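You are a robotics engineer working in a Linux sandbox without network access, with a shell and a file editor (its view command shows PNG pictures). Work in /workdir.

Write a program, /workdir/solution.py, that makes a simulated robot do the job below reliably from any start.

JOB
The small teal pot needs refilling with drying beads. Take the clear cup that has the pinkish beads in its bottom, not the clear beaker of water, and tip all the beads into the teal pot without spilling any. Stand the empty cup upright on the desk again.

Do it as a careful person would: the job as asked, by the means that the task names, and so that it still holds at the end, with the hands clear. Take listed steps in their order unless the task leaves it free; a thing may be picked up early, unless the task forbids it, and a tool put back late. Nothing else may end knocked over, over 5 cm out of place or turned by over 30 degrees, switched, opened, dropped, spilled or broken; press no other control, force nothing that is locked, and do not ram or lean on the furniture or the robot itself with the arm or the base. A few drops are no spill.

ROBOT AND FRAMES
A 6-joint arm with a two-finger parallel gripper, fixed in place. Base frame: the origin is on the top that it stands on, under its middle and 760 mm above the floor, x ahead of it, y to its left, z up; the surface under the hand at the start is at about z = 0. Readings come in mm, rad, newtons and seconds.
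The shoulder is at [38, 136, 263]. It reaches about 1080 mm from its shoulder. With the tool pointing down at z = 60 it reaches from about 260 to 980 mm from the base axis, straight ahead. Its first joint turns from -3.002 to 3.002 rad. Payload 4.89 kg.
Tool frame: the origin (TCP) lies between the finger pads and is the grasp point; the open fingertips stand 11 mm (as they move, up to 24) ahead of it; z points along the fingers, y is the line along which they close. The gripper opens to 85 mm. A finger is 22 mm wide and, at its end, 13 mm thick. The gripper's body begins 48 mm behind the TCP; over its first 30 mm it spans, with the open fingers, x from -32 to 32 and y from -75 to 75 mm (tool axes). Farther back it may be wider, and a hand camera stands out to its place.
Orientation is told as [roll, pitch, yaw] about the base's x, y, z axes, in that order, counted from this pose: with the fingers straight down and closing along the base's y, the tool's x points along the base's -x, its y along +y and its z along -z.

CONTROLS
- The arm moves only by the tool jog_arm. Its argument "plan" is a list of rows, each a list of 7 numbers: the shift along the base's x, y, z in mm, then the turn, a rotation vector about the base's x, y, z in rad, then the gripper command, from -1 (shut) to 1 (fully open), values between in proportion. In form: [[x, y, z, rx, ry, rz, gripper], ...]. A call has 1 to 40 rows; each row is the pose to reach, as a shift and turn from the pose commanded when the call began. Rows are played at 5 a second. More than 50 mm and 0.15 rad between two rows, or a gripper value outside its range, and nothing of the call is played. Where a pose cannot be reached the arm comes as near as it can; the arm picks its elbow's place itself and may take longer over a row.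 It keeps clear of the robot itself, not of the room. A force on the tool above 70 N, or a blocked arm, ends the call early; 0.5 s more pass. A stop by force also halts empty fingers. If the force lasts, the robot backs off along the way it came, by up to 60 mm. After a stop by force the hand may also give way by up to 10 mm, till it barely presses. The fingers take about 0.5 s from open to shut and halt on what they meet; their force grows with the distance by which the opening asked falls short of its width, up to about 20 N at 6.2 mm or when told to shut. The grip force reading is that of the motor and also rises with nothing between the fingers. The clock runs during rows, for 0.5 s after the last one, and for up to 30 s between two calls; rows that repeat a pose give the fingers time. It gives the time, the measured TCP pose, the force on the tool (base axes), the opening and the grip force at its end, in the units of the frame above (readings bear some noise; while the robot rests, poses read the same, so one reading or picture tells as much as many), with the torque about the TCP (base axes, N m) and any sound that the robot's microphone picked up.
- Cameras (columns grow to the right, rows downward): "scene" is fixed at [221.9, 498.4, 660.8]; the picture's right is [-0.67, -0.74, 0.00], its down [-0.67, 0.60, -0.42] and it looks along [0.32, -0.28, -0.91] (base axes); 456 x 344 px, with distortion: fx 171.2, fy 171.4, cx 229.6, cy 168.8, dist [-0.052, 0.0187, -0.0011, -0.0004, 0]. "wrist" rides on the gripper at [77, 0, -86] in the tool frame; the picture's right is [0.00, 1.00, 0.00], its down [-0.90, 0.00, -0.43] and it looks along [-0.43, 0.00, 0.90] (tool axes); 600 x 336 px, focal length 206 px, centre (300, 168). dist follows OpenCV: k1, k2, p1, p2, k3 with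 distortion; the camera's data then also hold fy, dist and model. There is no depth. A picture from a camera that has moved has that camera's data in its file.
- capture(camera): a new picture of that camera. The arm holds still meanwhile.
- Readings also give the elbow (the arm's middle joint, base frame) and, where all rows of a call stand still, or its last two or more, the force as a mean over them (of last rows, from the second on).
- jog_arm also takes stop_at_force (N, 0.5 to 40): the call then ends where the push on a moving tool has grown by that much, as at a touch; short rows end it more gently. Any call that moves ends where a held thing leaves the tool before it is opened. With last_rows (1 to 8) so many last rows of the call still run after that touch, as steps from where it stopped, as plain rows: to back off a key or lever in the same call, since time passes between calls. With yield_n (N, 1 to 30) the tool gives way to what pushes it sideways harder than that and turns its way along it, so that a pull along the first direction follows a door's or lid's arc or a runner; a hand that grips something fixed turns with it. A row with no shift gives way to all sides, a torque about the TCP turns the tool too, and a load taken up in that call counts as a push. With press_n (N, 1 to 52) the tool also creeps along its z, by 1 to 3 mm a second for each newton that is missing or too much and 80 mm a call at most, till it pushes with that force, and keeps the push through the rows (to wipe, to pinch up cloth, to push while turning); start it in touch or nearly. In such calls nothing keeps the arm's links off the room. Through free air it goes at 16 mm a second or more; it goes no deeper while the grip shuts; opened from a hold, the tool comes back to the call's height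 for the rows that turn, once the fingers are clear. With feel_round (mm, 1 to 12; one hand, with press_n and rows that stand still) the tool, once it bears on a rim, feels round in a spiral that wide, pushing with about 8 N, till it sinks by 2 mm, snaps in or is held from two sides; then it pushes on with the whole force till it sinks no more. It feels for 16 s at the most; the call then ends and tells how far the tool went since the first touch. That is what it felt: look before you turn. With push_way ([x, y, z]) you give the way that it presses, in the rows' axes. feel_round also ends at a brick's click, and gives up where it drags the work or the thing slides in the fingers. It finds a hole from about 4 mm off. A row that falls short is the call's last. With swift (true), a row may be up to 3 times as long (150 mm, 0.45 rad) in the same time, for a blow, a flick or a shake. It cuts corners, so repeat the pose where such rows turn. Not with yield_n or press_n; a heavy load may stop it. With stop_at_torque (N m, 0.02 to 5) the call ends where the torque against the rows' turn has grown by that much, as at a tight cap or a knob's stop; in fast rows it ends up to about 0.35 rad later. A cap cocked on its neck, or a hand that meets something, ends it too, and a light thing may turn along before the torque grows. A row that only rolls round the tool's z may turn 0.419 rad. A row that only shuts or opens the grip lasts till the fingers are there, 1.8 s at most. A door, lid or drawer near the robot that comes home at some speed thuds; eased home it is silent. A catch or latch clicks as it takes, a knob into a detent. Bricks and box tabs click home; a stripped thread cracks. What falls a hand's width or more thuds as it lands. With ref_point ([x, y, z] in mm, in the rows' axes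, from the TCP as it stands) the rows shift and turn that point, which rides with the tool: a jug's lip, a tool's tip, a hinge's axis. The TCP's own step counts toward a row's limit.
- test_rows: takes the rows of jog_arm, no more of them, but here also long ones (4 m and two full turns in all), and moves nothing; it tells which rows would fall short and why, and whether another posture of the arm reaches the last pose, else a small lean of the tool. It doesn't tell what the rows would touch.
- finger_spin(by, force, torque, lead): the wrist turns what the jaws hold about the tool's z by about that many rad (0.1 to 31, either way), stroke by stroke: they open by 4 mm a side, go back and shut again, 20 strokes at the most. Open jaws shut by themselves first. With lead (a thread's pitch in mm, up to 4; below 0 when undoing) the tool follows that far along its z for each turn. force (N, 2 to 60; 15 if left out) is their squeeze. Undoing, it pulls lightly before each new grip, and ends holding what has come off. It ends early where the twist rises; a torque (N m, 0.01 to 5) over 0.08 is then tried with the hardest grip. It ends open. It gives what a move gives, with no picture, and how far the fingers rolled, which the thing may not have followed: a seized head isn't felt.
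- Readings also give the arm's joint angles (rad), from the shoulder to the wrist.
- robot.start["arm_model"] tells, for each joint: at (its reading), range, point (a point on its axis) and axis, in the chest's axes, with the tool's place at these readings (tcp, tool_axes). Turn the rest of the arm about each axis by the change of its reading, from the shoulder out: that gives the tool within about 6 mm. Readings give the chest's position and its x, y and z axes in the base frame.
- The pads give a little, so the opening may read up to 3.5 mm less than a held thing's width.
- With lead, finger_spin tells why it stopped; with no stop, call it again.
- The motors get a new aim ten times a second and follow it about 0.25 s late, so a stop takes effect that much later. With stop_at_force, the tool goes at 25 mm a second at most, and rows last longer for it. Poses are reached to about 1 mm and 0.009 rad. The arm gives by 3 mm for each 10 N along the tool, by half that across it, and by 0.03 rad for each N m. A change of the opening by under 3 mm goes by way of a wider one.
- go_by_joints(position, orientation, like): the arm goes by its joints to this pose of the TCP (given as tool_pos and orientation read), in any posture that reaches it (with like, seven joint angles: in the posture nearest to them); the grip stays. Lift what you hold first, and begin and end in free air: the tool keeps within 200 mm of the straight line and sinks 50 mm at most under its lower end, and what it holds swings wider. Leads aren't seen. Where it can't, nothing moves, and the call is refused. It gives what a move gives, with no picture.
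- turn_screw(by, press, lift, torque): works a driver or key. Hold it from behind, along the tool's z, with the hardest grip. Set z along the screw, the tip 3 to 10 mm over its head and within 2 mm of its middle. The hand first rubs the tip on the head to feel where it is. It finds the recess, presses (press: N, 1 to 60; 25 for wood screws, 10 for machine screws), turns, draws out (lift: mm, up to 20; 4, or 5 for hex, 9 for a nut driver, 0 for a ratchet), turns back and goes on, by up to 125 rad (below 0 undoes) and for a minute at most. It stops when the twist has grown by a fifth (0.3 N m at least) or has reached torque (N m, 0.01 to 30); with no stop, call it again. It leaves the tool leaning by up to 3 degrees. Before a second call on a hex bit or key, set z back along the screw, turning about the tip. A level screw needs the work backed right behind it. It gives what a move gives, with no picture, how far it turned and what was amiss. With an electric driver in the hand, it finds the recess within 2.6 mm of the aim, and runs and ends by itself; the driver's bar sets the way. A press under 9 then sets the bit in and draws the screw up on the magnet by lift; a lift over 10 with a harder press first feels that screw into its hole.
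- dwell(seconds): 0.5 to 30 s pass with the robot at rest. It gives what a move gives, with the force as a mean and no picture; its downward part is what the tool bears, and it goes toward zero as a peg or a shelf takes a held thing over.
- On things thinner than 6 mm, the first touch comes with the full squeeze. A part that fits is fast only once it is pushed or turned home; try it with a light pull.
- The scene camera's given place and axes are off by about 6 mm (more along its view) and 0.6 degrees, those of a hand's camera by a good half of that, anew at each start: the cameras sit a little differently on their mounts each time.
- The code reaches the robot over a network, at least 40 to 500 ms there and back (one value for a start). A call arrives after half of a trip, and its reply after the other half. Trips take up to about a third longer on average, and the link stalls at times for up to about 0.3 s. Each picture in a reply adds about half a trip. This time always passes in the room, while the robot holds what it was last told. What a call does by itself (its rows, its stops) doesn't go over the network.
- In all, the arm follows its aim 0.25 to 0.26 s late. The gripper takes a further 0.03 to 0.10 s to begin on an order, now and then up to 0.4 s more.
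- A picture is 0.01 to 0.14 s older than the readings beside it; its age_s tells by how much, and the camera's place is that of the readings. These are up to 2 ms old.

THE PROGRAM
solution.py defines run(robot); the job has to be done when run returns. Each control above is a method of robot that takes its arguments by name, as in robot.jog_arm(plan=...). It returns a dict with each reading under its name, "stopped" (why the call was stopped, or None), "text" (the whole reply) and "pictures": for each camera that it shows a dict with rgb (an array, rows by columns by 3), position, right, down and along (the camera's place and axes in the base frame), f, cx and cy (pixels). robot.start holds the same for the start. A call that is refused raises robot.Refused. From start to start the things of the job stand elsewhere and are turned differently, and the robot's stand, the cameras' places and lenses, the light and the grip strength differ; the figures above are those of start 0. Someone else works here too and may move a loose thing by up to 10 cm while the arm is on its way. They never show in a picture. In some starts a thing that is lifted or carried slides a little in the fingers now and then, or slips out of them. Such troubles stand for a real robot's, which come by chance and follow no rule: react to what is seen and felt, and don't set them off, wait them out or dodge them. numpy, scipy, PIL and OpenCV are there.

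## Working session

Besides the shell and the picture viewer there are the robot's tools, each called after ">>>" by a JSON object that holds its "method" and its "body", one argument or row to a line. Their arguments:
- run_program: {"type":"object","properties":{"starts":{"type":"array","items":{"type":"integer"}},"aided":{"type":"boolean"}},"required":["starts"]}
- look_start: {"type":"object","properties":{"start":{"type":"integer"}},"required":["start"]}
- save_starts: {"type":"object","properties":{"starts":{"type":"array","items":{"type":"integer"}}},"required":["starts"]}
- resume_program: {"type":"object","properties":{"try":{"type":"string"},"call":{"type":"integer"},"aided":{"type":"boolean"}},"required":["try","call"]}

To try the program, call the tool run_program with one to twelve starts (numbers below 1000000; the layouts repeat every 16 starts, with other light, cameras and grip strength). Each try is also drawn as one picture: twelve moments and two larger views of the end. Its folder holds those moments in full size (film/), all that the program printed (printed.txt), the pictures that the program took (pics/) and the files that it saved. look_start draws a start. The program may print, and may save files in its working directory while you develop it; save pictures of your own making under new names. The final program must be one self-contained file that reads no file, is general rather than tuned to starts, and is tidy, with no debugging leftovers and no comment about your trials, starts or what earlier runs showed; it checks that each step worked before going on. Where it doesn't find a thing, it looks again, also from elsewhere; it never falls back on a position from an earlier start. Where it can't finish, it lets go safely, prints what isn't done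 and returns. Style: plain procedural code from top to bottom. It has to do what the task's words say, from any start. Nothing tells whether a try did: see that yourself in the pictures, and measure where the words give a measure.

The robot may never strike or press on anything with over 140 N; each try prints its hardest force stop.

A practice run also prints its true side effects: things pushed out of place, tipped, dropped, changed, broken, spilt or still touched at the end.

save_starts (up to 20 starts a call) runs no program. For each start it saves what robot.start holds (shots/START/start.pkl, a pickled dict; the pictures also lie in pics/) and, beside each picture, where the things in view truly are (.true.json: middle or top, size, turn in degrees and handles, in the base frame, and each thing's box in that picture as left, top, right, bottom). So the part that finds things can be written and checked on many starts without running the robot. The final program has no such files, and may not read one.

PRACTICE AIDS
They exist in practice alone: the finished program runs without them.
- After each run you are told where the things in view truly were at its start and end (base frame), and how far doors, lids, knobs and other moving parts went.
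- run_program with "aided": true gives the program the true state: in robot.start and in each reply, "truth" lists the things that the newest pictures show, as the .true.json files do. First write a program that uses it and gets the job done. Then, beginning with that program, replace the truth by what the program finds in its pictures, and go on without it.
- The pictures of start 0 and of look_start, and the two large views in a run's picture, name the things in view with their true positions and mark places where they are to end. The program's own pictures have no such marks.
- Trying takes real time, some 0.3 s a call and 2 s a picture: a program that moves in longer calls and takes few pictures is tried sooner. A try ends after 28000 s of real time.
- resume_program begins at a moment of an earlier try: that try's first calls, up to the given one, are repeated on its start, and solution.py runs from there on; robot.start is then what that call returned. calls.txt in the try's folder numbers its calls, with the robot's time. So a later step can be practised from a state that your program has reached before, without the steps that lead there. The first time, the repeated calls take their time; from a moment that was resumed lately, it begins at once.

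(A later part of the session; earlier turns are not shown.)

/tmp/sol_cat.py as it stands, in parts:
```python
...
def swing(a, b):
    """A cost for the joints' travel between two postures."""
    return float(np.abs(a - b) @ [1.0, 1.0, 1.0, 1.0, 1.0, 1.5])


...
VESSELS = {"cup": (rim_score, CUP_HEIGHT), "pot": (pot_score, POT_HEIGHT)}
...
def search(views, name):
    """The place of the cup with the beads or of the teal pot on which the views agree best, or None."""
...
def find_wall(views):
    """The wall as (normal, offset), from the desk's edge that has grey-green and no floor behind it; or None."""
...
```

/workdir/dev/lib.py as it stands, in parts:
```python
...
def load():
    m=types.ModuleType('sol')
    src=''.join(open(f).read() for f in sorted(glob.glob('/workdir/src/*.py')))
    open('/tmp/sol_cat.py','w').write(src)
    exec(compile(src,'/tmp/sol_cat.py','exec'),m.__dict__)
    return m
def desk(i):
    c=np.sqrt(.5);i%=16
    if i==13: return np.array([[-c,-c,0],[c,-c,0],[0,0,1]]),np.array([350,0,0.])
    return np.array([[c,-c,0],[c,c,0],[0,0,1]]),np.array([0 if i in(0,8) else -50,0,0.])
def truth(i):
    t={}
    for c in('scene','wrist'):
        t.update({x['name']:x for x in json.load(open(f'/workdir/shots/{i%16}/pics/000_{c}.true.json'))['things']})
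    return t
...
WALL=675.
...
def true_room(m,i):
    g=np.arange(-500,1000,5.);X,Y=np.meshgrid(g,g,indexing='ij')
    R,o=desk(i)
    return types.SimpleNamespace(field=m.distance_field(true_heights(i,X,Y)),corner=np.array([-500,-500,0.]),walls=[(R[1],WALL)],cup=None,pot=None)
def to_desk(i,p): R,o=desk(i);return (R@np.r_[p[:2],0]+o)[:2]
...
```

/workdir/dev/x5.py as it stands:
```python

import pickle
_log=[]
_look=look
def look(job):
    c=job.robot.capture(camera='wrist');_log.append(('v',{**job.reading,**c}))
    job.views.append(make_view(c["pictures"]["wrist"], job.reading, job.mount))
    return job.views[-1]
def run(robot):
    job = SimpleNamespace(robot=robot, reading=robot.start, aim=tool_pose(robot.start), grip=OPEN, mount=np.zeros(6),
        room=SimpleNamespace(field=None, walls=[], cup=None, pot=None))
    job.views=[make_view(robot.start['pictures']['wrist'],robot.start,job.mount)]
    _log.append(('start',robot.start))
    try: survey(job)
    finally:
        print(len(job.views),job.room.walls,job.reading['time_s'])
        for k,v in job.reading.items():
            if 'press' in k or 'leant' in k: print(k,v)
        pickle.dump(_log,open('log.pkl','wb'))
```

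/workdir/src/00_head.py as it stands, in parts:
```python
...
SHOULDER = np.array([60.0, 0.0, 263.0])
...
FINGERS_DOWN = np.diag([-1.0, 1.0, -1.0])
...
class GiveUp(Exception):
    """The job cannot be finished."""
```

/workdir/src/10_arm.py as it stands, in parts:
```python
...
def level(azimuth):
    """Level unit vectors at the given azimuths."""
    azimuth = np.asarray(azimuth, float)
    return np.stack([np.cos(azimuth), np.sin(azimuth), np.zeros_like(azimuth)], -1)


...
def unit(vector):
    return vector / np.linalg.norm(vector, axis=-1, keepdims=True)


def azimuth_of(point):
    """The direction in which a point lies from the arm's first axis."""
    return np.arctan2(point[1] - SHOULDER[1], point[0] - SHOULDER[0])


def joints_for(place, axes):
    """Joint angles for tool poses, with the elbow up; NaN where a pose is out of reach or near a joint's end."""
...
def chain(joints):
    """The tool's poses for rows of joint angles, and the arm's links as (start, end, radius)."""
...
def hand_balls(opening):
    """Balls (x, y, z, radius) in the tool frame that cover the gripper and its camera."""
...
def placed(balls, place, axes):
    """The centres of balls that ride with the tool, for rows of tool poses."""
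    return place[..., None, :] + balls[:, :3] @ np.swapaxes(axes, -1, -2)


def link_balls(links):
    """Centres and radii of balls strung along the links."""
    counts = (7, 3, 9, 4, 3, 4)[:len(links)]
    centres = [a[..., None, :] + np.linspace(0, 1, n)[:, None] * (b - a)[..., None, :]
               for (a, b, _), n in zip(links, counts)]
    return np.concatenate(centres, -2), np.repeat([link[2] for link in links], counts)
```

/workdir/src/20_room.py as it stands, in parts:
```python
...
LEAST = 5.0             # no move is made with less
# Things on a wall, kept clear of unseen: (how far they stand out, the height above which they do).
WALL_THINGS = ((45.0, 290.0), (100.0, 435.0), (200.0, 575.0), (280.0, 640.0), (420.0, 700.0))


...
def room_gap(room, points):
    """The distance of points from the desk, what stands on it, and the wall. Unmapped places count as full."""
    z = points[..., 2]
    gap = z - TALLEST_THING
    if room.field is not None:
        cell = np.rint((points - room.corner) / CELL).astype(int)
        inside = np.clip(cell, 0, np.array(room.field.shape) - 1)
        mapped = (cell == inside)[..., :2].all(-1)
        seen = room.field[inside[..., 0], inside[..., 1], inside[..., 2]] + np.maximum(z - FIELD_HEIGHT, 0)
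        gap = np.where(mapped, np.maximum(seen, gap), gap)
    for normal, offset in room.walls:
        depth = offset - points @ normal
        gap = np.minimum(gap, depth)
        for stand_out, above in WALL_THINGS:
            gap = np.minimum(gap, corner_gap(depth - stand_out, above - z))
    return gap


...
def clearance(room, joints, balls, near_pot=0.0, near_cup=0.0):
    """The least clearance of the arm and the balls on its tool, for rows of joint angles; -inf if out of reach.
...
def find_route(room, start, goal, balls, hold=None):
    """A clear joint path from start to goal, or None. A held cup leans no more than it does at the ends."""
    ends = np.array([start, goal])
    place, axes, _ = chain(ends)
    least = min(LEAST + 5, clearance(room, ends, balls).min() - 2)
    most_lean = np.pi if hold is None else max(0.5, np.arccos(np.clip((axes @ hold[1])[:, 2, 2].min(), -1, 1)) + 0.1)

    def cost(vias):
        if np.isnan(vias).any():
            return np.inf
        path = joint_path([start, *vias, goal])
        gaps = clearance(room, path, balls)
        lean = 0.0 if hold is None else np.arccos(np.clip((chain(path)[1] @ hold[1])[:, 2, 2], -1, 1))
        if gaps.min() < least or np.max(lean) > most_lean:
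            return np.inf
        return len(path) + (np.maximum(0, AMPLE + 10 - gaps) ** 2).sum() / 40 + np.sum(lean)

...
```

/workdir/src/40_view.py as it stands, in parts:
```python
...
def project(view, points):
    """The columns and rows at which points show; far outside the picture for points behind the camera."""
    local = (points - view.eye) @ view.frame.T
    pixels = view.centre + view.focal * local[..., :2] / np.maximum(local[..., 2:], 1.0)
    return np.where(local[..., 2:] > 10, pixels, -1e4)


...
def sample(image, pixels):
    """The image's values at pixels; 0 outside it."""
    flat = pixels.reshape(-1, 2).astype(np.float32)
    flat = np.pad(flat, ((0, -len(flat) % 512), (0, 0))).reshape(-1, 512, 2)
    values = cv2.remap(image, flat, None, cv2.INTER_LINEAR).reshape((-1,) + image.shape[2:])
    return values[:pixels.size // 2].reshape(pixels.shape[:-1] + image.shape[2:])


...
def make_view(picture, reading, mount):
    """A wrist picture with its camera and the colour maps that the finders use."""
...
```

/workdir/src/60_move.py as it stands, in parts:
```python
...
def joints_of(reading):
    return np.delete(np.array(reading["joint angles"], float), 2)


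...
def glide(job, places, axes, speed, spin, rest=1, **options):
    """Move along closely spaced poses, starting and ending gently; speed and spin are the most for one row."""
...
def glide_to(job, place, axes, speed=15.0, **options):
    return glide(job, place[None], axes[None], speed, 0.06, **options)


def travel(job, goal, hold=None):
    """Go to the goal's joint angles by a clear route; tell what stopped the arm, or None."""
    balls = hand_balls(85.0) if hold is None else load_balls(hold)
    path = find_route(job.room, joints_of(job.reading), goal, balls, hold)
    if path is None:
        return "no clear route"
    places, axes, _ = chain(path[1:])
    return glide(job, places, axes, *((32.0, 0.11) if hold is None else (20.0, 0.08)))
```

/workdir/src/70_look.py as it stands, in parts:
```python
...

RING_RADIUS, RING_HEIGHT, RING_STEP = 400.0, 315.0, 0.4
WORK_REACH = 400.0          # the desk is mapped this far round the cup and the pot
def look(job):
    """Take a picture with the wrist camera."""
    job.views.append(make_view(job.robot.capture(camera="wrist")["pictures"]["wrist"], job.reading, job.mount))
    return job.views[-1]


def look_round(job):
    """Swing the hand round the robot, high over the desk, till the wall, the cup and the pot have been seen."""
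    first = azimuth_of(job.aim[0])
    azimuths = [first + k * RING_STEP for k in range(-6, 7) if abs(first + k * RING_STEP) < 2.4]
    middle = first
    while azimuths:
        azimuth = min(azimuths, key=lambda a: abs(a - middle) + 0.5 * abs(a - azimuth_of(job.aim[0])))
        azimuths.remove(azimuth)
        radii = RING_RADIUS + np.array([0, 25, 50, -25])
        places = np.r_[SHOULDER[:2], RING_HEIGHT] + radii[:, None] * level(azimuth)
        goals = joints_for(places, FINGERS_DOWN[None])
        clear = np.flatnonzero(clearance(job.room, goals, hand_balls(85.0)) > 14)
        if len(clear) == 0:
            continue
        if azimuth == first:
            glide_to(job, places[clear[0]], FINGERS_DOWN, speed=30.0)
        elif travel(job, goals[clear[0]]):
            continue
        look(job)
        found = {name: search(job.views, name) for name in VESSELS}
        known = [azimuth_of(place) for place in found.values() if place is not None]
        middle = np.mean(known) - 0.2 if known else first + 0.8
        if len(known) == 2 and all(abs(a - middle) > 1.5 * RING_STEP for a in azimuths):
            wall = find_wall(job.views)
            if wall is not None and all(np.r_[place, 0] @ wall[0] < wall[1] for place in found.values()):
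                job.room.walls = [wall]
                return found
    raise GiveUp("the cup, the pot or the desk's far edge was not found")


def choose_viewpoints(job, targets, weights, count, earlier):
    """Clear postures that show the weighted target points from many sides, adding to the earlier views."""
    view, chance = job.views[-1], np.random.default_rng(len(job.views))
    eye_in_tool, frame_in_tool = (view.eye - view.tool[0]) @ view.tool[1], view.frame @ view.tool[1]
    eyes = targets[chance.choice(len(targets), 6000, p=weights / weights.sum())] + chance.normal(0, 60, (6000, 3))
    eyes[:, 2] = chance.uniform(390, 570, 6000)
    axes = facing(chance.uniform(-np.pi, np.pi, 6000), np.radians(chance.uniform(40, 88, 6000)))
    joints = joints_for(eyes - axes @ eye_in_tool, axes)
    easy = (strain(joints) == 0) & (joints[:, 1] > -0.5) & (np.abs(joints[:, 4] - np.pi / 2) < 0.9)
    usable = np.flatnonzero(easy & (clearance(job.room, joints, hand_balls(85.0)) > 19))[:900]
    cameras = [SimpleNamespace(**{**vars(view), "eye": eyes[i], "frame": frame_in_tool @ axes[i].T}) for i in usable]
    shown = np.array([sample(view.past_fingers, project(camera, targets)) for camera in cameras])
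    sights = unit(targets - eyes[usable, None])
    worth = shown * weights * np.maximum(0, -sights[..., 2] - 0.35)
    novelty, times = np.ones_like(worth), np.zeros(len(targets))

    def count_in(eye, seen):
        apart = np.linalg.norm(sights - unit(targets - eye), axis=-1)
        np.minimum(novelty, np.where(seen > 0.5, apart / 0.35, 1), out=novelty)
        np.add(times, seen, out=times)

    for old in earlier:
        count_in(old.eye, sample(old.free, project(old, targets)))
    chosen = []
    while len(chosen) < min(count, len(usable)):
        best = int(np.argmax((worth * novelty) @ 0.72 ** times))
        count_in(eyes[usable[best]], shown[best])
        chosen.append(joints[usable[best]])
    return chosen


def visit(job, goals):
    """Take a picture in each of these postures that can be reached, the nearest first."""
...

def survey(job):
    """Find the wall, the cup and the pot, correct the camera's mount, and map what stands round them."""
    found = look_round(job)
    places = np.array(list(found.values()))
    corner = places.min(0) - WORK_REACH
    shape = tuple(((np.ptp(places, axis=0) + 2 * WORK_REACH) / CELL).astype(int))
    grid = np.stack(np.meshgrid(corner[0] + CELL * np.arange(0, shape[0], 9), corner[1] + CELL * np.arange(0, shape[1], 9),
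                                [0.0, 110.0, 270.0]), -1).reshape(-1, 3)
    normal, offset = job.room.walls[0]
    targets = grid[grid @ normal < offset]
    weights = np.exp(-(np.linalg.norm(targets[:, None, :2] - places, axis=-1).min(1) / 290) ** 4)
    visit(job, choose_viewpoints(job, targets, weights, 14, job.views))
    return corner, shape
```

>>> {"method": "run_program", "body": {
  "starts": [0,5,13,10],
  "aided": true
}}

```text
start 0: the program crashed; ended at 23 s after 10 calls; force stops 0; side effects: none; picture: runs/010_start0/film.png
truly, at the start (base frame, mm): desiccant cup middle [279.0, 460.0, 43.0], turned -118.0 degrees; desiccant pot middle [120.0, 554.0, 30.0], turned 156.0 degrees; spray bottle trigger middle [466.0, 390.0, 225.0], turned to -0.0 degrees (shut 0.0, open 20.0); dryer lid middle [513.0, 75.0, 124.0], turned to -0.0 degrees (shut 0.0, open 95.0); water beaker middle [400.0, 265.0, 55.0], turned -45.0 degrees; spray bottle middle [491.0, 364.0, 135.0], turned -45.0 degrees; filament dryer middle [519.0, 81.0, 36.0], turned -45.0 degrees; brush cup middle [332.0, 332.0, 38.0], turned -45.0 degrees; masking tape middle [388.0, 505.0, 515.0], turned 124.0 degrees; bench scale middle [202.0, 131.0, 9.0], turned -45.0 degrees; filler tin middle [304.0, 0.0, 11.0], turned -45.0 degrees; printed plaque middle [373.0, -73.0, 7.0], turned -45.0 degrees; glue stick middle [605.0, -67.0, 49.0], turned -45.0 degrees; filler tin lid middle [235.0, -26.0, 3.0], turned -20.0 degrees; safety goggles middle [381.0, 500.0, 679.0], turned 135.0 degrees; dryer plug middle [820.0, 84.0, 221.0], turned -45.0 degrees
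truly, at the end (base frame, mm): desiccant cup middle [279.0, 460.0, 43.0], turned -118.0 degrees; desiccant pot middle [120.0, 554.0, 30.0], turned 156.0 degrees; spray bottle trigger middle [466.0, 390.0, 225.0], turned to -0.0 degrees (shut 0.0, open 20.0); spray bottle middle [491.0, 364.0, 135.0], turned -45.0 degrees; dryer lid middle [513.0, 75.0, 124.0], turned to -0.0 degrees (shut 0.0, open 95.0); masking tape middle [388.0, 505.0, 515.0], turned 124.0 degrees; water beaker middle [400.0, 265.0, 55.0], turned -45.0 degrees; brush cup middle [332.0, 332.0, 38.0], turned -45.0 degrees; filament dryer middle [519.0, 81.0, 36.0], turned -45.0 degrees; safety goggles middle [381.0, 500.0, 679.0], turned 135.0 degrees; dryer plug middle [820.0, 84.0, 221.0], turned -45.0 degrees; bench scale middle [202.0, 131.0, 9.0], turned -45.0 degrees
truly, parts that move: spray bottle trigger turns from 0 (shut) to 20 (open) degrees: -0 at the start, -0 to -0 on the way, -0 at the end; dryer lid turns from 0 (shut) to 95 (open) degrees: -0 at the start, -0 to -0 on the way, -0 at the end
3 [] 22.9
the wrist leant on something, up to 74 N 
hardest press of base, trunk or arm so far 150 N
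Traceback (most recent call last):
  File "solution.py", line 858, in run
    try: survey(job)
         ~~~~~~^^^^^
  File "solution.py", line 834, in survey
    found = look_round(job)
  File "solution.py", line 788, in look_round
    raise GiveUp("the cup, the pot or the desk's far edge was not found")
<run_path>.GiveUp: the cup, the pot or the desk's far edge was not found

start 5: the program ran to its end; ended at 70 s after 35 calls; force stops 0; side effects: none; picture: runs/010_start5/film.png
truly, at the start (base frame, mm): desiccant cup middle [78.0, 526.0, 43.0], turned 61.0 degrees; desiccant pot middle [223.0, 450.0, 30.0], turned -77.0 degrees; folded cleaning cloth middle [-49.0, 361.0, 10.0], turned -41.0 degrees
truly, at the end (base frame, mm): desiccant cup middle [78.0, 526.0, 43.0], turned 61.0 degrees; desiccant pot middle [223.0, 450.0, 30.0], turned -77.0 degrees; pen pot middle [187.0, 675.0, 49.0], turned -45.0 degrees; folded cleaning cloth middle [-49.0, 361.0, 10.0], turned -41.0 degrees
truly, parts that move: dryer lid turns from 0 (shut) to 95 (open) degrees: -0 at the start, -0 to -0 on the way, -0 at the end; bench scale tare button slides from 0 (shut) to 2 (open) mm: -0 at the start, -0 to -0 on the way, -0 at the end; spray bottle trigger turns from 0 (shut) to 20 (open) degrees: -0 at the start, -0 to -0 on the way, -0 at the end
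18 [(array([0.70710678, 0.70710678, 0.        ]), np.float64(677.5))] 69.3

start 13: the program crashed; ended at 34 s after 14 calls; force stops 0; side effects: none; picture: runs/010_start13/film.png
truly, at the start (base frame, mm): desiccant cup middle [725.0, 182.0, 43.0], turned 131.0 degrees; desiccant pot middle [675.0, -145.0, 30.0], turned 36.0 degrees; dryer plug middle [332.0, -572.0, 221.0], turned -135.0 degrees; spray bottle trigger middle [638.0, -218.0, 225.0], turned to -0.0 degrees (shut 0.0, open 20.0); dryer lid middle [322.0, -266.0, 124.0], turned to -0.0 degrees (shut 0.0, open 95.0); spray bottle middle [612.0, -244.0, 135.0], turned -135.0 degrees; dryer cord middle [332.0, -526.0, 51.0]; filament dryer middle [329.0, -272.0, 36.0], turned -135.0 degrees; water beaker middle [513.0, -152.0, 55.0], turned -135.0 degrees; glue stick middle [180.0, -357.0, 49.0], turned -135.0 degrees; masking tape middle [752.0, -141.0, 515.0], turned 34.0 degrees; blue pla spool middle [177.0, -566.0, 50.0], turned -115.0 degrees; dryer start key middle [223.0, -188.0, 26.0], slid to -0.0 (shut 0.0, open 2.0)
truly, at the end (base frame, mm): desiccant cup middle [725.0, 182.0, 43.0], turned 131.0 degrees; desiccant pot middle [675.0, -145.0, 30.0], turned 36.0 degrees; spray bottle trigger middle [638.0, -218.0, 225.0], turned to -0.0 degrees (shut 0.0, open 20.0); dryer lid middle [322.0, -266.0, 124.0], turned to -0.0 degrees (shut 0.0, open 95.0); spray bottle middle [612.0, -244.0, 135.0], turned -135.0 degrees; water beaker middle [513.0, -152.0, 55.0], turned -135.0 degrees; filament dryer middle [329.0, -272.0, 36.0], turned -135.0 degrees; dryer plug middle [332.0, -572.0, 221.0], turned -135.0 degrees; brush cup middle [580.0, -85.0, 38.0], turned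 -135.0 degrees; dryer start key middle [223.0, -188.0, 26.0], slid to -0.0 (shut 0.0, open 2.0); masking tape middle [752.0, -141.0, 515.0], turned 34.0 degrees; glue stick middle [180.0, -357.0, 49.0], turned -135.0 degrees; dryer cord middle [332.0, -526.0, 51.0]; dryer dial middle [174.0, -228.0, 24.0], turned to 0.0 degrees (shut 0.0, open 120.0); filler tin middle [247.0, -57.0, 11.0], turned -135.0 degrees; tpu filament box middle [403.0, -262.0, 780.0], turned -133.0 degrees
truly, parts that move: spray bottle trigger turns from 0 (shut) to 20 (open) degrees: -0 at the start, -0 to -0 on the way, -0 at the end; dryer lid turns from 0 (shut) to 95 (open) degrees: -0 at the start, -0 to -0 on the way, -0 at the end; dryer start key slides from 0 (shut) to 2 (open) mm: -0 at the start, -0 to -0 on the way, -0 at the end; dryer dial turns from 0 (shut) to 120 (open) degrees: 0 at the start, 0 to 0 on the way, 0 at the end; bench scale tare button slides from 0 (shut) to 2 (open) mm: -0 at the start, -0 to -0 on the way, -0 at the end; large printer spool turntable turns from 0 (shut) to 360 (open) degrees: -0 at the start, -0 to -0 on the way, -0 at the end
7 [] 33.7
the wrist leant on something, up to 66 N 
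hardest press of base, trunk or arm so far 75 N
Traceback (most recent call last):
  File "solution.py", line 858, in run
    try: survey(job)
         ~~~~~~^^^^^
  File "solution.py", line 834, in survey
    found = look_round(job)
  File "solution.py", line 788, in look_round
    raise GiveUp("the cup, the pot or the desk's far edge was not found")
<run_path>.GiveUp: the cup, the pot or the desk's far edge was not found

start 10: the program ran to its end; ended at 34 s after 18 calls; force stops 0; side effects: none; picture: runs/010_start10/film.png
truly, at the start (base frame, mm): desiccant cup middle [71.0, 490.0, 43.0], turned 160.0 degrees; desiccant pot middle [433.0, 444.0, 30.0], turned 43.0 degrees; spray bottle trigger middle [501.0, 355.0, 225.0], turned to -0.0 degrees (shut 0.0, open 20.0); dryer lid middle [549.0, 40.0, 124.0], turned to -0.0 degrees (shut 0.0, open 95.0); water beaker middle [435.0, 230.0, 55.0], turned -45.0 degrees; spray bottle middle [527.0, 329.0, 135.0], turned -45.0 degrees; brush cup middle [368.0, 297.0, 38.0], turned -45.0 degrees; filament dryer middle [555.0, 46.0, 36.0], turned -45.0 degrees; bench scale middle [237.0, 95.0, 9.0], turned -45.0 degrees; filler tin middle [339.0, -35.0, 11.0], turned -45.0 degrees; masking tape middle [424.0, 470.0, 515.0], turned 124.0 degrees; printed plaque middle [408.0, -108.0, 7.0], turned -45.0 degrees; filler tin lid middle [271.0, -62.0, 3.0], turned -20.0 degrees; sanding block middle [138.0, 237.0, 15.0], turned 35.0 degrees; glue stick middle [640.0, -103.0, 49.0], turned -45.0 degrees; marker pen middle [357.0, -138.0, 9.0], turned -48.0 degrees
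truly, at the end (base frame, mm): desiccant cup middle [71.0, 490.0, 43.0], turned 160.0 degrees; desiccant pot middle [433.0, 444.0, 30.0], turned 43.0 degrees; spray bottle trigger middle [501.0, 355.0, 225.0], turned to -0.0 degrees (shut 0.0, open 20.0); masking tape middle [424.0, 470.0, 515.0], turned 124.0 degrees; safety goggles middle [416.0, 465.0, 679.0], turned 135.0 degrees; spray bottle middle [527.0, 329.0, 135.0], turned -45.0 degrees; water beaker middle [435.0, 230.0, 55.0], turned -45.0 degrees; brush cup middle [368.0, 297.0, 38.0], turned -45.0 degrees; dryer lid middle [549.0, 40.0, 124.0], turned to -0.0 degrees (shut 0.0, open 95.0)
truly, parts that move: spray bottle trigger turns from 0 (shut) to 20 (open) degrees: -0 at the start, -0 to -0 on the way, -0 at the end; dryer lid turns from 0 (shut) to 95 (open) degrees: -0 at the start, -0 to -0 on the way, -0 at the end
no clear route
no clear route
no clear route
no clear route
no clear route
no clear route
no clear route
no clear route
no clear route
10 [(array([0.70710678, 0.70710678, 0.        ]), np.float64(677.5))] 34.0
```

```bash
cd /workdir; cut -c1-260 runs/010_start0/calls.txt; cut -c1-200 runs/010_start13/calls.txt; cd dev; cat > t16.py <<'E'
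from lib import *
m=load()
for i in (0,13):
    L=pickle.load(open(f'../runs/010_start{i}/log.pkl','rb'))
    for t,r in L:
        q=m.joints_of(r);p,R,links=m.chain(q)
        print(i,np.round(r['tool_pos']),np.round(q,2).tolist(),'elbow',to_desk(i,np.array(r['elbow'])),r['elbow'][2],'fe',to_desk(i,links[2][1]),round(links[2][1][2]),'bend',to_desk(i,links[3][1]),[ (k[:12],v) for k,v in r.items() if 'press' in k or 'leant' in k or 'reach' in k])
E
python3 t16.py
```

```text
1 1.4 s jog_arm
2 1.5 s capture
3 4.1 s jog_arm
4 5.4 s jog_arm
5 10.9 s jog_arm
6 11.0 s capture
7 17.4 s jog_arm
8 19.5 s jog_arm
9 21.0 s jog_arm
10 22.9 s jog_arm
1 2.7 s jog_arm
2 3.1 s capture
3 6.5 s jog_arm
4 6.8 s capture
5 10.2 s jog_arm
6 10.6 s capture
7 14.1 s jog_arm
8 14.4 s capture
9 18.0 s jog_arm
10 18.3 s capture
11 26.0 s jog_arm
12 26.3 s capture
13 31.3 s jog_arm
14 33.7 s jog_arm
0 [411. 192. 334.] [0.16, -0.24, 2.07, 1.83, 1.57, 0.16] elbow [-22.  -37.5] 677.4 fe [198.9 270.6] 576 bend [ 96.  345.1] []
0 [410. 191. 316.] [0.16, -0.23, 2.11, 1.88, 1.57, 0.16] elbow [-18.2 -31.7] 677.4 fe [199.3 270.2] 558 bend [ 96.6 344.9] []
0 [  5. 422. 314.] [1.38, -0.16, 2.06, 1.9, 1.57, 1.38] elbow [ 71.8 -14.9] 685.0 fe [-133.3  290.3] 556 bend [-238.6  219.3] [('the wrist le', ''), ('hardest pres', '150 N')]
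13 [ 458. -397.  343.] [-1.02, 0.16, 1.66, 1.82, 1.57, -1.03] elbow [316.  109.2] 684.8 fe [406.7 477.5] 585 bend [283.3 507.6] []
13 [ 343. -283.  314.] [-1.13, -0.23, 2.11, 1.88, 1.57, -1.13] elbow [266.4 -46.8] 676.9 fe [393.6 306. ] 556 bend [273.9 348.4] []
13 [ 433. -149.  314.] [-0.72, -0.22, 2.11, 1.88, 1.57, -0.72] elbow [305.5 -51. ] 676.3 fe [282.7 320. ] 556 bend [155.9 311.8] []
13 [458.   7. 315.] [-0.32, -0.23, 2.11, 1.88, 1.57, -0.33] elbow [345.2 -50.3] 674.9 fe [179.2 285.6] 557 bend [ 65.4 229.1] []
13 [424. 163. 315.] [0.08, -0.23, 2.11, 1.88, 1.57, 0.08] elbow [379.5 -25.5] 677.1 fe [ 93.2 216.9] 557 bend [ 10.6 120.4] []
13 [334. 293. 315.] [0.48, -0.22, 2.11, 1.88, 1.57, 0.48] elbow [397.    6.6] 676.3 fe [ 40.3 119.9] 557 bend [ 1.8 -1.1] []
13 [ 211. -370.  315.] [-1.52, -0.23, 2.11, 1.88, 1.57, -1.52] elbow [236.7 -23. ] 676.8 fe [488.6 251.2] 557 bend [394.8 336.8] []
```

View /workdir/runs/010_start0/film.png

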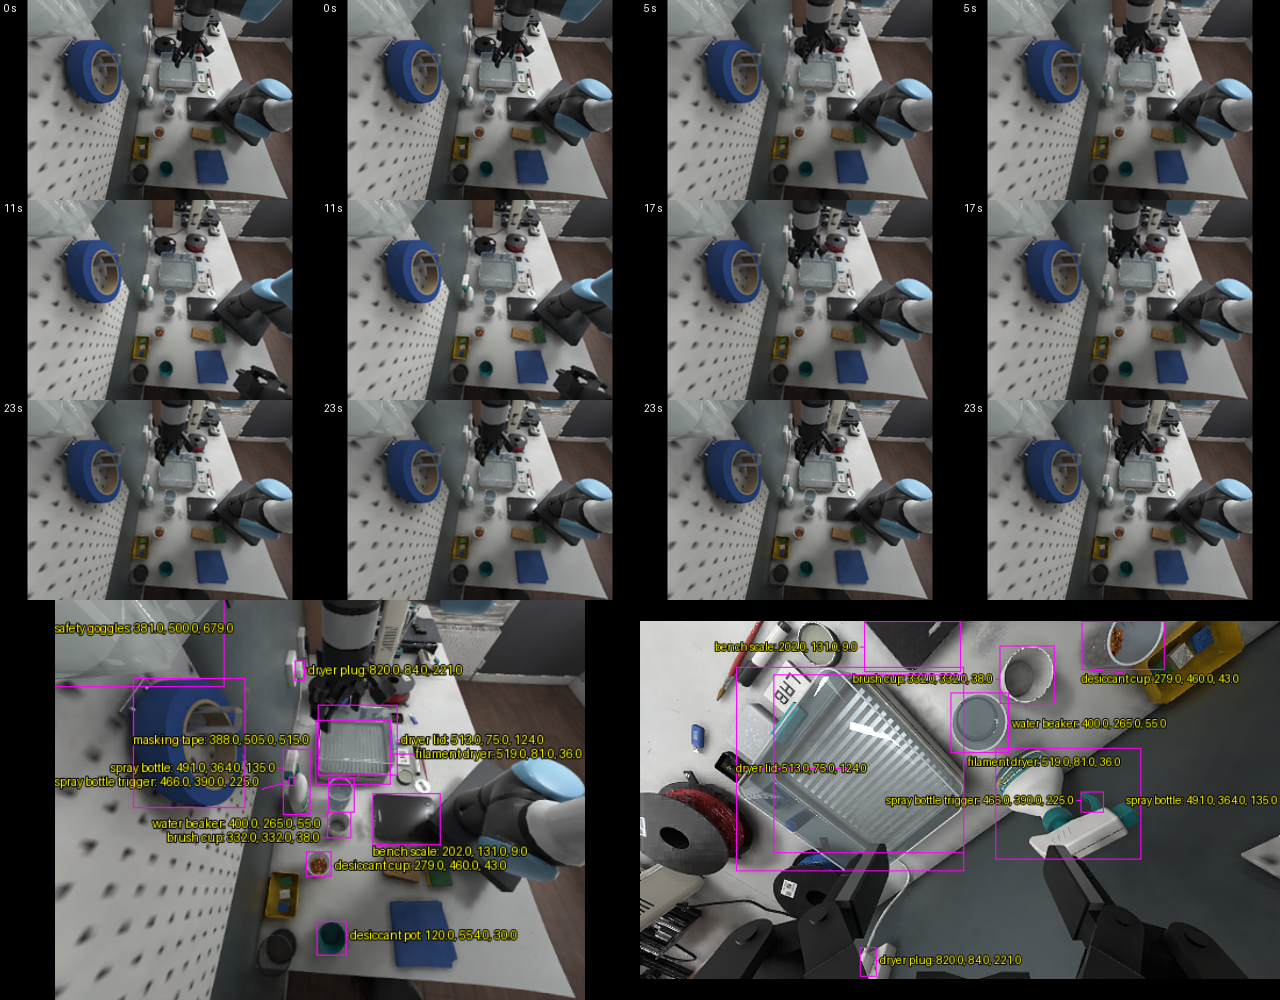

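```bash
cd /workdir/dev; cat > t17.py <<'E'
from lib import *
m=load();from types import SimpleNamespace as N
room=N(field=None,walls=[],cup=None,pot=None);B=m.hand_balls(85.)
L=pickle.load(open(f'../runs/010_start0/log.pkl','rb'));q=m.joints_of(L[1][1]);a=m.azimuth_of(L[1][1]['tool_pos'])
g=m.joints_for(np.r_[60,0,315]+400*m.level(a+.8),m.FINGERS_DOWN)
p=m.find_route(room,q,g,B);P,R,links=m.chain(p)
for k in range(0,len(p),8): print(P[k],'wrist top',to_desk(0,links[5][0][k]),links[5][0][k][2]+44)
for r in (380,400,425):
    az=np.arange(-2.4,2.41,.4);G=m.joints_for(np.r_[60,0,315]+r*m.level(az),m.FINGERS_DOWN[None]);print(r,m.clearance(room,G,B))
L=pickle.load(open(f'../runs/010_start10/log.pkl','rb'));room.walls=[(m.level(np.pi/4),677.5)]
for t,r in L: q=m.joints_of(r);print(np.round(r['tool_pos']),q.round(2).tolist(),m.clearance(room,q[None],B))
E
python3 t17.py
```

```text
[410.9 191.2 315.5] wrist top [155.4 425.8] 616.5225505107088
[454.5 213.7 338.4] wrist top [170.3 472.5] 639.3730215804246
[469.9 249.  350. ] wrist top [156.2 508.4] 651.0000037009152
[435.6 298.5 350. ] wrist top [ 96.9 519. ] 651.0000224572414
[395.3 343.2 350. ] wrist top [ 36.8 522.2] 651.0000334643729
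[349.7 382.5 350. ] wrist top [-23.2 517.7] 651.0000367222623
[299.5 415.8 350. ] wrist top [-82.3 505.8] 651.0000322308618
[245.6 442.6 350. ] wrist top [-139.3  486.6] 651.0000199901234
[188.7 462.4 350. ] wrist top [-193.6  460.4] 651.0
[176.5 414.5 330.1] wrist top [-168.3  417.9] 631.0784500652801
380 [ 10.5 -72.4 -26.6  17.5  17.5  17.5  17.5  17.5  17.5   4.   -9.3 -52.8 -36.9]
400 [  4.4 -68.5 -19.8  17.5  17.5  17.5  17.5  17.5  17.5  17.5  12.2 -32.5 -42.7]
425 [  2.9 -80.8 -18.2  17.5  17.5  17.5  17.5  17.5  17.5  17.5  17.5  -7.3 -39.9]
[424. 159. 311.] [0.07, -0.23, 2.12, 1.89, 1.57, 0.07] [13.3]
[427. 161. 315.] [0.07, -0.23, 2.11, 1.88, 1.57, 0.07] [17.9]
[335. 290. 316.] [0.47, -0.23, 2.11, 1.88, 1.57, 0.47] [-8.6]
[201. 374. 315.] [0.87, -0.23, 2.11, 1.88, 1.57, 0.87] [17.7]
[ 42. 423. 315.] [1.29, -0.16, 2.06, 1.9, 1.57, 1.29] [17.9]
[239. 365. 371.] [0.36, -0.48, 2.25, 1.81, 0.93, 1.63] [26.2]
[348. 288. 365.] [0.08, -0.42, 2.2, 1.78, 1.0, 1.57] [25.1]
[443. 132. 425.] [-0.55, -0.49, 2.15, 1.48, 0.75, 1.33] [57.1]
[375.  51. 341.] [-0.72, -0.29, 2.11, 1.16, 1.09, 0.53] [39.3]
[455. 318. 393.] [0.07, -0.28, 2.32, 2.59, 0.87, 2.33] [28.1]
```

```bash
cd /workdir; python3 - <<'E'
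p='/workdir/src/20_room.py';s=open(p).read()
s=s.replace('''# Things on a wall, kept clear of unseen: (how far they stand out, the height above which they do).
WALL_THINGS = ((45.0, 290.0), (100.0, 435.0), (200.0, 575.0), (280.0, 640.0), (420.0, 700.0))
''','''# Boards, hooks and shelves on the wall are kept clear of unseen: (how far they stand out, above which height).
WALL_THINGS = ((45.0, 290.0), (110.0, 435.0), (420.0, 700.0))
BRACKET_FOOT, BRACKET_RISE = 510.0, 0.7
''')
s=s.replace('''    for normal, offset in room.walls:
        depth = offset - points @ normal
        gap = np.minimum(gap, depth)
''','''    if room.wall is not None:
        depth = room.wall[1] - points @ room.wall[0]
        under_bracket = (BRACKET_FOOT + BRACKET_RISE * depth - z) / np.hypot(1, BRACKET_RISE)
        gap = np.minimum(gap, np.minimum(depth, under_bracket))
''')
s=s.replace('''    least = min(LEAST + 5, clearance(room, ends, balls).min() - 2)
''','''    at_ends = clearance(room, ends, balls)
''')
s=s.replace('''        if gaps.min() < least or np.max(lean) > most_lean:''','''        easing = 0.4 * np.arange(len(path)) - 3
        least = np.minimum(LEAST + 5, np.minimum(at_ends[0] + easing, at_ends[1] + easing[::-1]))
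        if (gaps < least).any() or np.max(lean) > most_lean:''')
open(p,'w').write(s)
p='/workdir/src/70_look.py';s=open(p).read()
a=s.index('def look_round');b=s.index('def choose_viewpoints')
s=s[:a]+'''def look_round(job):
    """Swing the hand round close to the robot, over the tallest things, till the wall and a vessel have been seen."""
    azimuths = azimuth_of(job.aim[0]) + np.arange(-48, 49) * RING_STEP / 8
    radii = RING_RADIUS + np.arange(0, 300, 12.0)
    places = np.r_[SHOULDER[:2], RING_HEIGHT] + radii[:, None, None] * level(azimuths)
    clear = clearance(job.room, joints_for(places, FINGERS_DOWN), hand_balls(85.0)) > 12
    ring = places[clear.argmax(0), np.arange(len(azimuths))]
    stops = [k for k in range(0, len(azimuths), 8) if clear[:3, k].any() and abs(azimuths[k]) < 2.0]
    here, middle = 48, azimuths[48]
    if clear[:, here].any():
        expect(glide_to(job, ring[here], FINGERS_DOWN, speed=30.0))
    while stops:
        stop = min(stops, key=lambda k: abs(azimuths[k] - middle) + 0.5 * abs(azimuths[k] - azimuths[here]))
        stops.remove(stop)
        if stop != here:
            arc = ring[here:stop + 1] if stop > here else ring[stop:here + 1][::-1]
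            expect(glide(job, arc, np.array([FINGERS_DOWN] * len(arc)), 30.0, 0.1))
            here = stop
        look(job)
        found = [place for place in (search(job.views, name) for name in VESSELS) if place is not None]
        middle = np.mean([azimuth_of(place) for place in found]) - 0.2 if found else azimuths[48] + 0.8
        if found and all(abs(azimuths[k] - middle) > 1.5 * RING_STEP for k in stops):
            wall = find_wall(job.views)
            if wall is not None and all(place @ wall[0][:2] < wall[1] for place in found):
                return wall, found[0]
    raise GiveUp("I saw no desk with the cup or the pot on it")


def spots_round(job, places, reach, heights):
    """Points over the desk round these places, and weights that fall off at about that reach."""
    steps = np.arange(-1.5 * reach, 1.5 * reach + np.ptp(places, axis=0).max(), 45.0)
    points = np.stack(np.meshgrid(*(low + steps for low in np.min(places, 0)), heights), -1).reshape(-1, 3)
    weights = np.exp(-(np.linalg.norm(points[:, None, :2] - places, axis=-1).min(1) / reach) ** 4)
    keep = (weights > 0.02) & (points @ job.room.wall[0] < job.room.wall[1])
    return points[keep], weights[keep]


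'''+s[b:]
s=s.replace("def choose_viewpoints(job, targets, weights, count, earlier):","def choose_viewpoints(job, targets, weights, count, earlier, steep=0.35):")
s=s.replace('''    shown = np.array([sample(view.past_fingers, project(camera, targets)) for camera in cameras])
    sights = unit(targets - eyes[usable, None])
    worth = shown * weights * np.maximum(0, -sights[..., 2] - 0.35)
''','''    sights = unit(targets - eyes[usable, None])
    shown = np.array([sample(view.past_fingers, project(camera, targets)) for camera in cameras])
    shown = shown.reshape(sights.shape[:2]) * (-sights[..., 2] > steep)
    worth = shown * weights * (-sights[..., 2] - 0.3)
''')
s=s.replace("count_in(old.eye, sample(old.free, project(old, targets)))","count_in(old.eye, sample(old.free, project(old, targets)) * (unit(old.eye - targets)[:, 2] > steep))")
a=s.index('def survey')
s=s[:a]+'''def seek(job, name, near, views):
    """Find a vessel in these views, or else by looking down on the desk round a place from more and more sides."""
    views = list(views)
    for _ in range(12):
        place = search(views, name)
        if place is not None:
            return place
        known = len(job.views)
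        visit(job, choose_viewpoints(job, *spots_round(job, [near[:2]], 380.0, [0.0]), 1, views, steep=0.9))
        views += job.views[known:]
    raise GiveUp(f"I could not find the {name}")


def survey(job):
    """Find the wall, the cup and the pot, correct the camera's mount, and map what stands round them."""
    job.room.wall, near = look_round(job)
    places = np.array([seek(job, name, near, job.views) for name in VESSELS])
    visit(job, choose_viewpoints(job, *spots_round(job, places, 290.0, [0.0, 110.0, 270.0]), 14, job.views))
'''
s=s.replace("RING_RADIUS, RING_HEIGHT, RING_STEP = 400.0, 315.0, 0.4","RING_RADIUS, RING_HEIGHT, RING_STEP = 395.0, 315.0, 0.4")
open(p,'w').write(s)
p='/workdir/src/60_move.py';s=open(p).read()
s=s.replace('''def travel(''','''def expect(problem):
    """Give up if a move in free air did not end where it should."""
    if problem is not None:
        raise GiveUp(f"a move could not be made ({problem})")


def travel(''')
open(p,'w').write(s)
for p in('dev/x5.py','dev/lib.py'):
    s=open(p).read().replace('walls=[],','wall=None,').replace('job.room.walls','job.room.wall').replace('walls=[(R[1],WALL)]','wall=(R[1],WALL)');open(p,'w').write(s)
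E
cat > dev/fake.py <<'E'
"""Kinematic stand-in for the robot: no pictures, records the joint path."""
from lib import *
from scipy.spatial.transform import Rotation as Ro
def real_gap(m,i,joints,balls):
    P,R,links=m.chain(joints);c,r=m.link_balls(links);h=m.placed(balls,P,R)
    pts=np.concatenate([c[:,4:],h],1);rad=np.r_[r[4:],balls[:,3]]
    Rd,o=desk(i);d=pts@Rd.T+o;t,n,z=d[...,0],d[...,1],d[...,2];s=675-n
    shelf=np.hypot(np.maximum(149-t,0),np.hypot(np.maximum(271-n,0),np.maximum(705-z,0)))
    br=np.hypot(np.maximum(abs(t-195)-10,0),np.maximum((531+.694*s-z)*.82,0))
    return (shelf-rad).min(),(br-rad).min()
E
cat > dev/t18.py <<'E'
from fake import *
import time
m=load();from types import SimpleNamespace as N
B=m.hand_balls(85.)
for i in (10,0,13,5):
    s=pickle.load(open(f'../shots/{i}/start.pkl','rb'));t=truth(i);R,o=desk(i)
    room=N(field=None,wall=(R[1],677.),cup=None,pot=None)
    job=N(room=room,views=[m.make_view(s['pictures']['wrist'],s,np.zeros(6))])
    P=np.array([t['desiccant '+n]['centre'][:2] for n in('cup','pot')])
    t0=time.time();G=m.choose_viewpoints(job,*m.spots_round(job,P,290.,[0,110.,270]),14,job.views);t1=time.time()
    q=m.joints_for(np.r_[60,0,315]+400*m.level(m.azimuth_of(P[0])-.3),m.FINGERS_DOWN);out=''
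    while G:
        g=G.pop(int(np.argmin([m.swing(q,g) for g in G])));p=m.find_route(room,q,g,B)
        if p is None: out+=' NONE';continue
        out+=f' {len(p)}:{m.clearance(room,p,B).min():.0f}/{min(real_gap(m,i,p,B)):.0f}';q=g
    print(i,out,f'{t1-t0:.1f} {time.time()-t1:.1f}s')
E
cd dev; python3 t18.py
```

```text
10  53:17/97 10:20/95 92:20/46 31:19/27 43:19/26 94:20/41 22:20/223 16:22/227 12:22/227 41:20/204 NONE 51:11/204 23:23/291 25:23/291 0.7 4.7s
0  21:17/63 23:19/50 71:15/20 27:21/74 105:19/77 43:29/213 24:25/333 22:20/237 30:11/200 24:27/204 44:22/188 24:15/188 22:16/183 24:12/151 0.5 1.5s
13  55:17/32 18:27/32 50:28/34 45:28/51 44:39/85 18:47/100 25:47/158 41:35/85 17:26/84 26:22/39 29:22/39 31:37/95 15:30/214 38:22/170 1.0 2.3s
5  21:17/104 27:18/37 31:21/37 85:23/65 69:19/182 33:29/246 24:32/319 16:21/295 33:11/229 38:21/230 45:21/227 23:22/192 30:20/192 NONE 0.5 2.0s
```

```bash
cd /workdir; cat src/*.py dev/x5.py > solution.py; python3 -c "import solution"
```

```text
(no output)
```

>>> {"method": "run_program", "body": {
  "starts": [0,5,13,10],
  "aided": true
}}

```text
start 0: the program ran to its end; ended at 63 s after 35 calls; force stops 0; side effects: none; picture: runs/011_start0/film.png
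truly, at the start (base frame, mm): desiccant cup middle [279.0, 460.0, 43.0], turned -118.0 degrees; desiccant pot middle [120.0, 554.0, 30.0], turned 156.0 degrees; spray bottle trigger middle [466.0, 390.0, 225.0], turned to -0.0 degrees (shut 0.0, open 20.0); dryer lid middle [513.0, 75.0, 124.0], turned to -0.0 degrees (shut 0.0, open 95.0); water beaker middle [400.0, 265.0, 55.0], turned -45.0 degrees; spray bottle middle [491.0, 364.0, 135.0], turned -45.0 degrees; filament dryer middle [519.0, 81.0, 36.0], turned -45.0 degrees; brush cup middle [332.0, 332.0, 38.0], turned -45.0 degrees; masking tape middle [388.0, 505.0, 515.0], turned 124.0 degrees; bench scale middle [202.0, 131.0, 9.0], turned -45.0 degrees; filler tin middle [304.0, 0.0, 11.0], turned -45.0 degrees; printed plaque middle [373.0, -73.0, 7.0], turned -45.0 degrees; glue stick middle [605.0, -67.0, 49.0], turned -45.0 degrees; filler tin lid middle [235.0, -26.0, 3.0], turned -20.0 degrees; safety goggles middle [381.0, 500.0, 679.0], turned 135.0 degrees; dryer plug middle [820.0, 84.0, 221.0], turned -45.0 degrees
truly, at the end (base frame, mm): desiccant cup middle [279.0, 460.0, 43.0], turned -118.0 degrees; desiccant pot middle [120.0, 554.0, 30.0], turned 156.0 degrees; masking tape middle [388.0, 505.0, 515.0], turned 124.0 degrees; safety goggles middle [381.0, 500.0, 679.0], turned 135.0 degrees; spray bottle trigger middle [466.0, 390.0, 225.0], turned to -0.0 degrees (shut 0.0, open 20.0); pen pot middle [187.0, 675.0, 49.0], turned -45.0 degrees; failed print middle [285.0, 589.0, 10.0], turned -36.0 degrees; scrap tray middle [286.0, 590.0, 18.0], turned -45.0 degrees; failed print middle [310.0, 564.0, 11.0], turned -27.0 degrees; failed print middle [260.0, 614.0, 8.0], turned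 -45.0 degrees; brush cup middle [332.0, 332.0, 38.0], turned -45.0 degrees; sanding block middle [102.0, 272.0, 15.0], turned 35.0 degrees
truly, parts that move: spray bottle trigger turns from 0 (shut) to 20 (open) degrees: -0 at the start, -0 to -0 on the way, -0 at the end; dryer lid turns from 0 (shut) to 95 (open) degrees: -0 at the start, -0 to -0 on the way, -0 at the end; bench scale tare button slides from 0 (shut) to 2 (open) mm: -0 at the start, -0 to -0 on the way, -0 at the end
18 (array([0.71325045, 0.70090926, 0.        ]), np.float64(684.5)) 62.6

start 5: the program ran to its end; ended at 61 s after 35 calls; force stops 0; side effects: none; picture: runs/011_start5/film.png
truly, at the start (base frame, mm): desiccant cup middle [78.0, 526.0, 43.0], turned 61.0 degrees; desiccant pot middle [223.0, 450.0, 30.0], turned -77.0 degrees; folded cleaning cloth middle [-49.0, 361.0, 10.0], turned -41.0 degrees
truly, at the end (base frame, mm): desiccant cup middle [78.0, 526.0, 43.0], turned 61.0 degrees; desiccant pot middle [223.0, 450.0, 30.0], turned -77.0 degrees; wire brush middle [-61.0, 954.0, 423.0], turned 45.0 degrees
truly, parts that move: dryer lid turns from 0 (shut) to 95 (open) degrees: -0 at the start, -0 to -0 on the way, -0 at the end; bench scale tare button slides from 0 (shut) to 2 (open) mm: -0 at the start, -0 to -0 on the way, -0 at the end; spray bottle trigger turns from 0 (shut) to 20 (open) degrees: -0 at the start, -0 to -0 on the way, -0 at the end
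no clear route
17 (array([0.70710678, 0.70710678, 0.        ]), np.float64(676.5)) 60.6

start 13: the program ran to its end; ended at 83 s after 38 calls; force stops 0; side effects: none; picture: runs/011_start13/film.png
truly, at the start (base frame, mm): desiccant cup middle [725.0, 182.0, 43.0], turned 131.0 degrees; desiccant pot middle [675.0, -145.0, 30.0], turned 36.0 degrees; dryer plug middle [332.0, -572.0, 221.0], turned -135.0 degrees; spray bottle trigger middle [638.0, -218.0, 225.0], turned to -0.0 degrees (shut 0.0, open 20.0); dryer lid middle [322.0, -266.0, 124.0], turned to -0.0 degrees (shut 0.0, open 95.0); spray bottle middle [612.0, -244.0, 135.0], turned -135.0 degrees; dryer cord middle [332.0, -526.0, 51.0]; filament dryer middle [329.0, -272.0, 36.0], turned -135.0 degrees; water beaker middle [513.0, -152.0, 55.0], turned -135.0 degrees; glue stick middle [180.0, -357.0, 49.0], turned -135.0 degrees; masking tape middle [752.0, -141.0, 515.0], turned 34.0 degrees; blue pla spool middle [177.0, -566.0, 50.0], turned -115.0 degrees; dryer start key middle [223.0, -188.0, 26.0], slid to -0.0 (shut 0.0, open 2.0)
truly, at the end (base frame, mm): desiccant cup middle [725.0, 182.0, 43.0], turned 131.0 degrees; desiccant pot middle [675.0, -145.0, 30.0], turned 36.0 degrees; masking tape middle [752.0, -141.0, 515.0], turned 34.0 degrees; spray bottle trigger middle [638.0, -218.0, 225.0], turned to -0.0 degrees (shut 0.0, open 20.0); safety goggles middle [747.0, -133.0, 679.0], turned 45.0 degrees; tpu filament box middle [403.0, -262.0, 780.0], turned -133.0 degrees; spray bottle middle [612.0, -244.0, 135.0], turned -135.0 degrees; dryer lid middle [322.0, -266.0, 124.0], turned to -0.0 degrees (shut 0.0, open 95.0); water beaker middle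 [513.0, -152.0, 55.0], turned -135.0 degrees; brush cup middle [580.0, -85.0, 38.0], turned -135.0 degrees
truly, parts that move: spray bottle trigger turns from 0 (shut) to 20 (open) degrees: -0 at the start, -0 to -0 on the way, -0 at the end; dryer lid turns from 0 (shut) to 95 (open) degrees: -0 at the start, -0 to -0 on the way, -0 at the end; dryer start key slides from 0 (shut) to 2 (open) mm: -0 at the start, -0 to -0 on the way, -0 at the end; dryer dial turns from 0 (shut) to 120 (open) degrees: 0 at the start, 0 to 0 on the way, 0 at the end; bench scale tare button slides from 0 (shut) to 2 (open) mm: -0 at the start, -0 to -0 on the way, -0 at the end
19 (array([ 0.70090926, -0.71325045,  0.        ]), np.float64(674.5)) 81.8

start 10: the program crashed; ended at 31 s after 13 calls; force stops 0; side effects: none; picture: runs/011_start10/film.png
truly, at the start (base frame, mm): desiccant cup middle [71.0, 490.0, 43.0], turned 160.0 degrees; desiccant pot middle [433.0, 444.0, 30.0], turned 43.0 degrees; spray bottle trigger middle [501.0, 355.0, 225.0], turned to -0.0 degrees (shut 0.0, open 20.0); dryer lid middle [549.0, 40.0, 124.0], turned to -0.0 degrees (shut 0.0, open 95.0); water beaker middle [435.0, 230.0, 55.0], turned -45.0 degrees; spray bottle middle [527.0, 329.0, 135.0], turned -45.0 degrees; brush cup middle [368.0, 297.0, 38.0], turned -45.0 degrees; filament dryer middle [555.0, 46.0, 36.0], turned -45.0 degrees; bench scale middle [237.0, 95.0, 9.0], turned -45.0 degrees; filler tin middle [339.0, -35.0, 11.0], turned -45.0 degrees; masking tape middle [424.0, 470.0, 515.0], turned 124.0 degrees; printed plaque middle [408.0, -108.0, 7.0], turned -45.0 degrees; filler tin lid middle [271.0, -62.0, 3.0], turned -20.0 degrees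; sanding block middle [138.0, 237.0, 15.0], turned 35.0 degrees; glue stick middle [640.0, -103.0, 49.0], turned -45.0 degrees; marker pen middle [357.0, -138.0, 9.0], turned -48.0 degrees
truly, at the end (base frame, mm): desiccant cup middle [71.0, 490.0, 43.0], turned 160.0 degrees; desiccant pot middle [433.0, 444.0, 30.0], turned 43.0 degrees; spray bottle trigger middle [501.0, 355.0, 225.0], turned to -0.0 degrees (shut 0.0, open 20.0); masking tape middle [424.0, 470.0, 515.0], turned 124.0 degrees; spray bottle middle [527.0, 329.0, 135.0], turned -45.0 degrees; dryer lid middle [549.0, 40.0, 124.0], turned to -0.0 degrees (shut 0.0, open 95.0); water beaker middle [435.0, 230.0, 55.0], turned -45.0 degrees; safety goggles middle [416.0, 465.0, 679.0], turned 135.0 degrees; brush cup middle [368.0, 297.0, 38.0], turned -45.0 degrees; filament dryer middle [555.0, 46.0, 36.0], turned -45.0 degrees
truly, parts that move: spray bottle trigger turns from 0 (shut) to 20 (open) degrees: -0 at the start, -0 to -0 on the way, -0 at the end; dryer lid turns from 0 (shut) to 95 (open) degrees: -0 at the start, -0 to -0 on the way, -0 at the end
no clear route
no clear route
no clear route
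no clear route
no clear route
no clear route
no clear route
no clear route
no clear route
no clear route
6 (array([0.70710678, 0.70710678, 0.        ]), np.float64(677.5)) 30.9
Traceback (most recent call last):
  File "solution.py", line 881, in run
    try: survey(job)
         ~~~~~~^^^^^
  File "solution.py", line 866, in survey
    places = np.array([seek(job, name, near, job.views) for name in VESSELS])
                       ~~~~^^^^^^^^^^^^^^^^^^^^^^^^^^^^
  File "solution.py", line 860, in seek
    raise GiveUp(f"I could not find the {name}")
<run_path>.GiveUp: I could not find the cup
```

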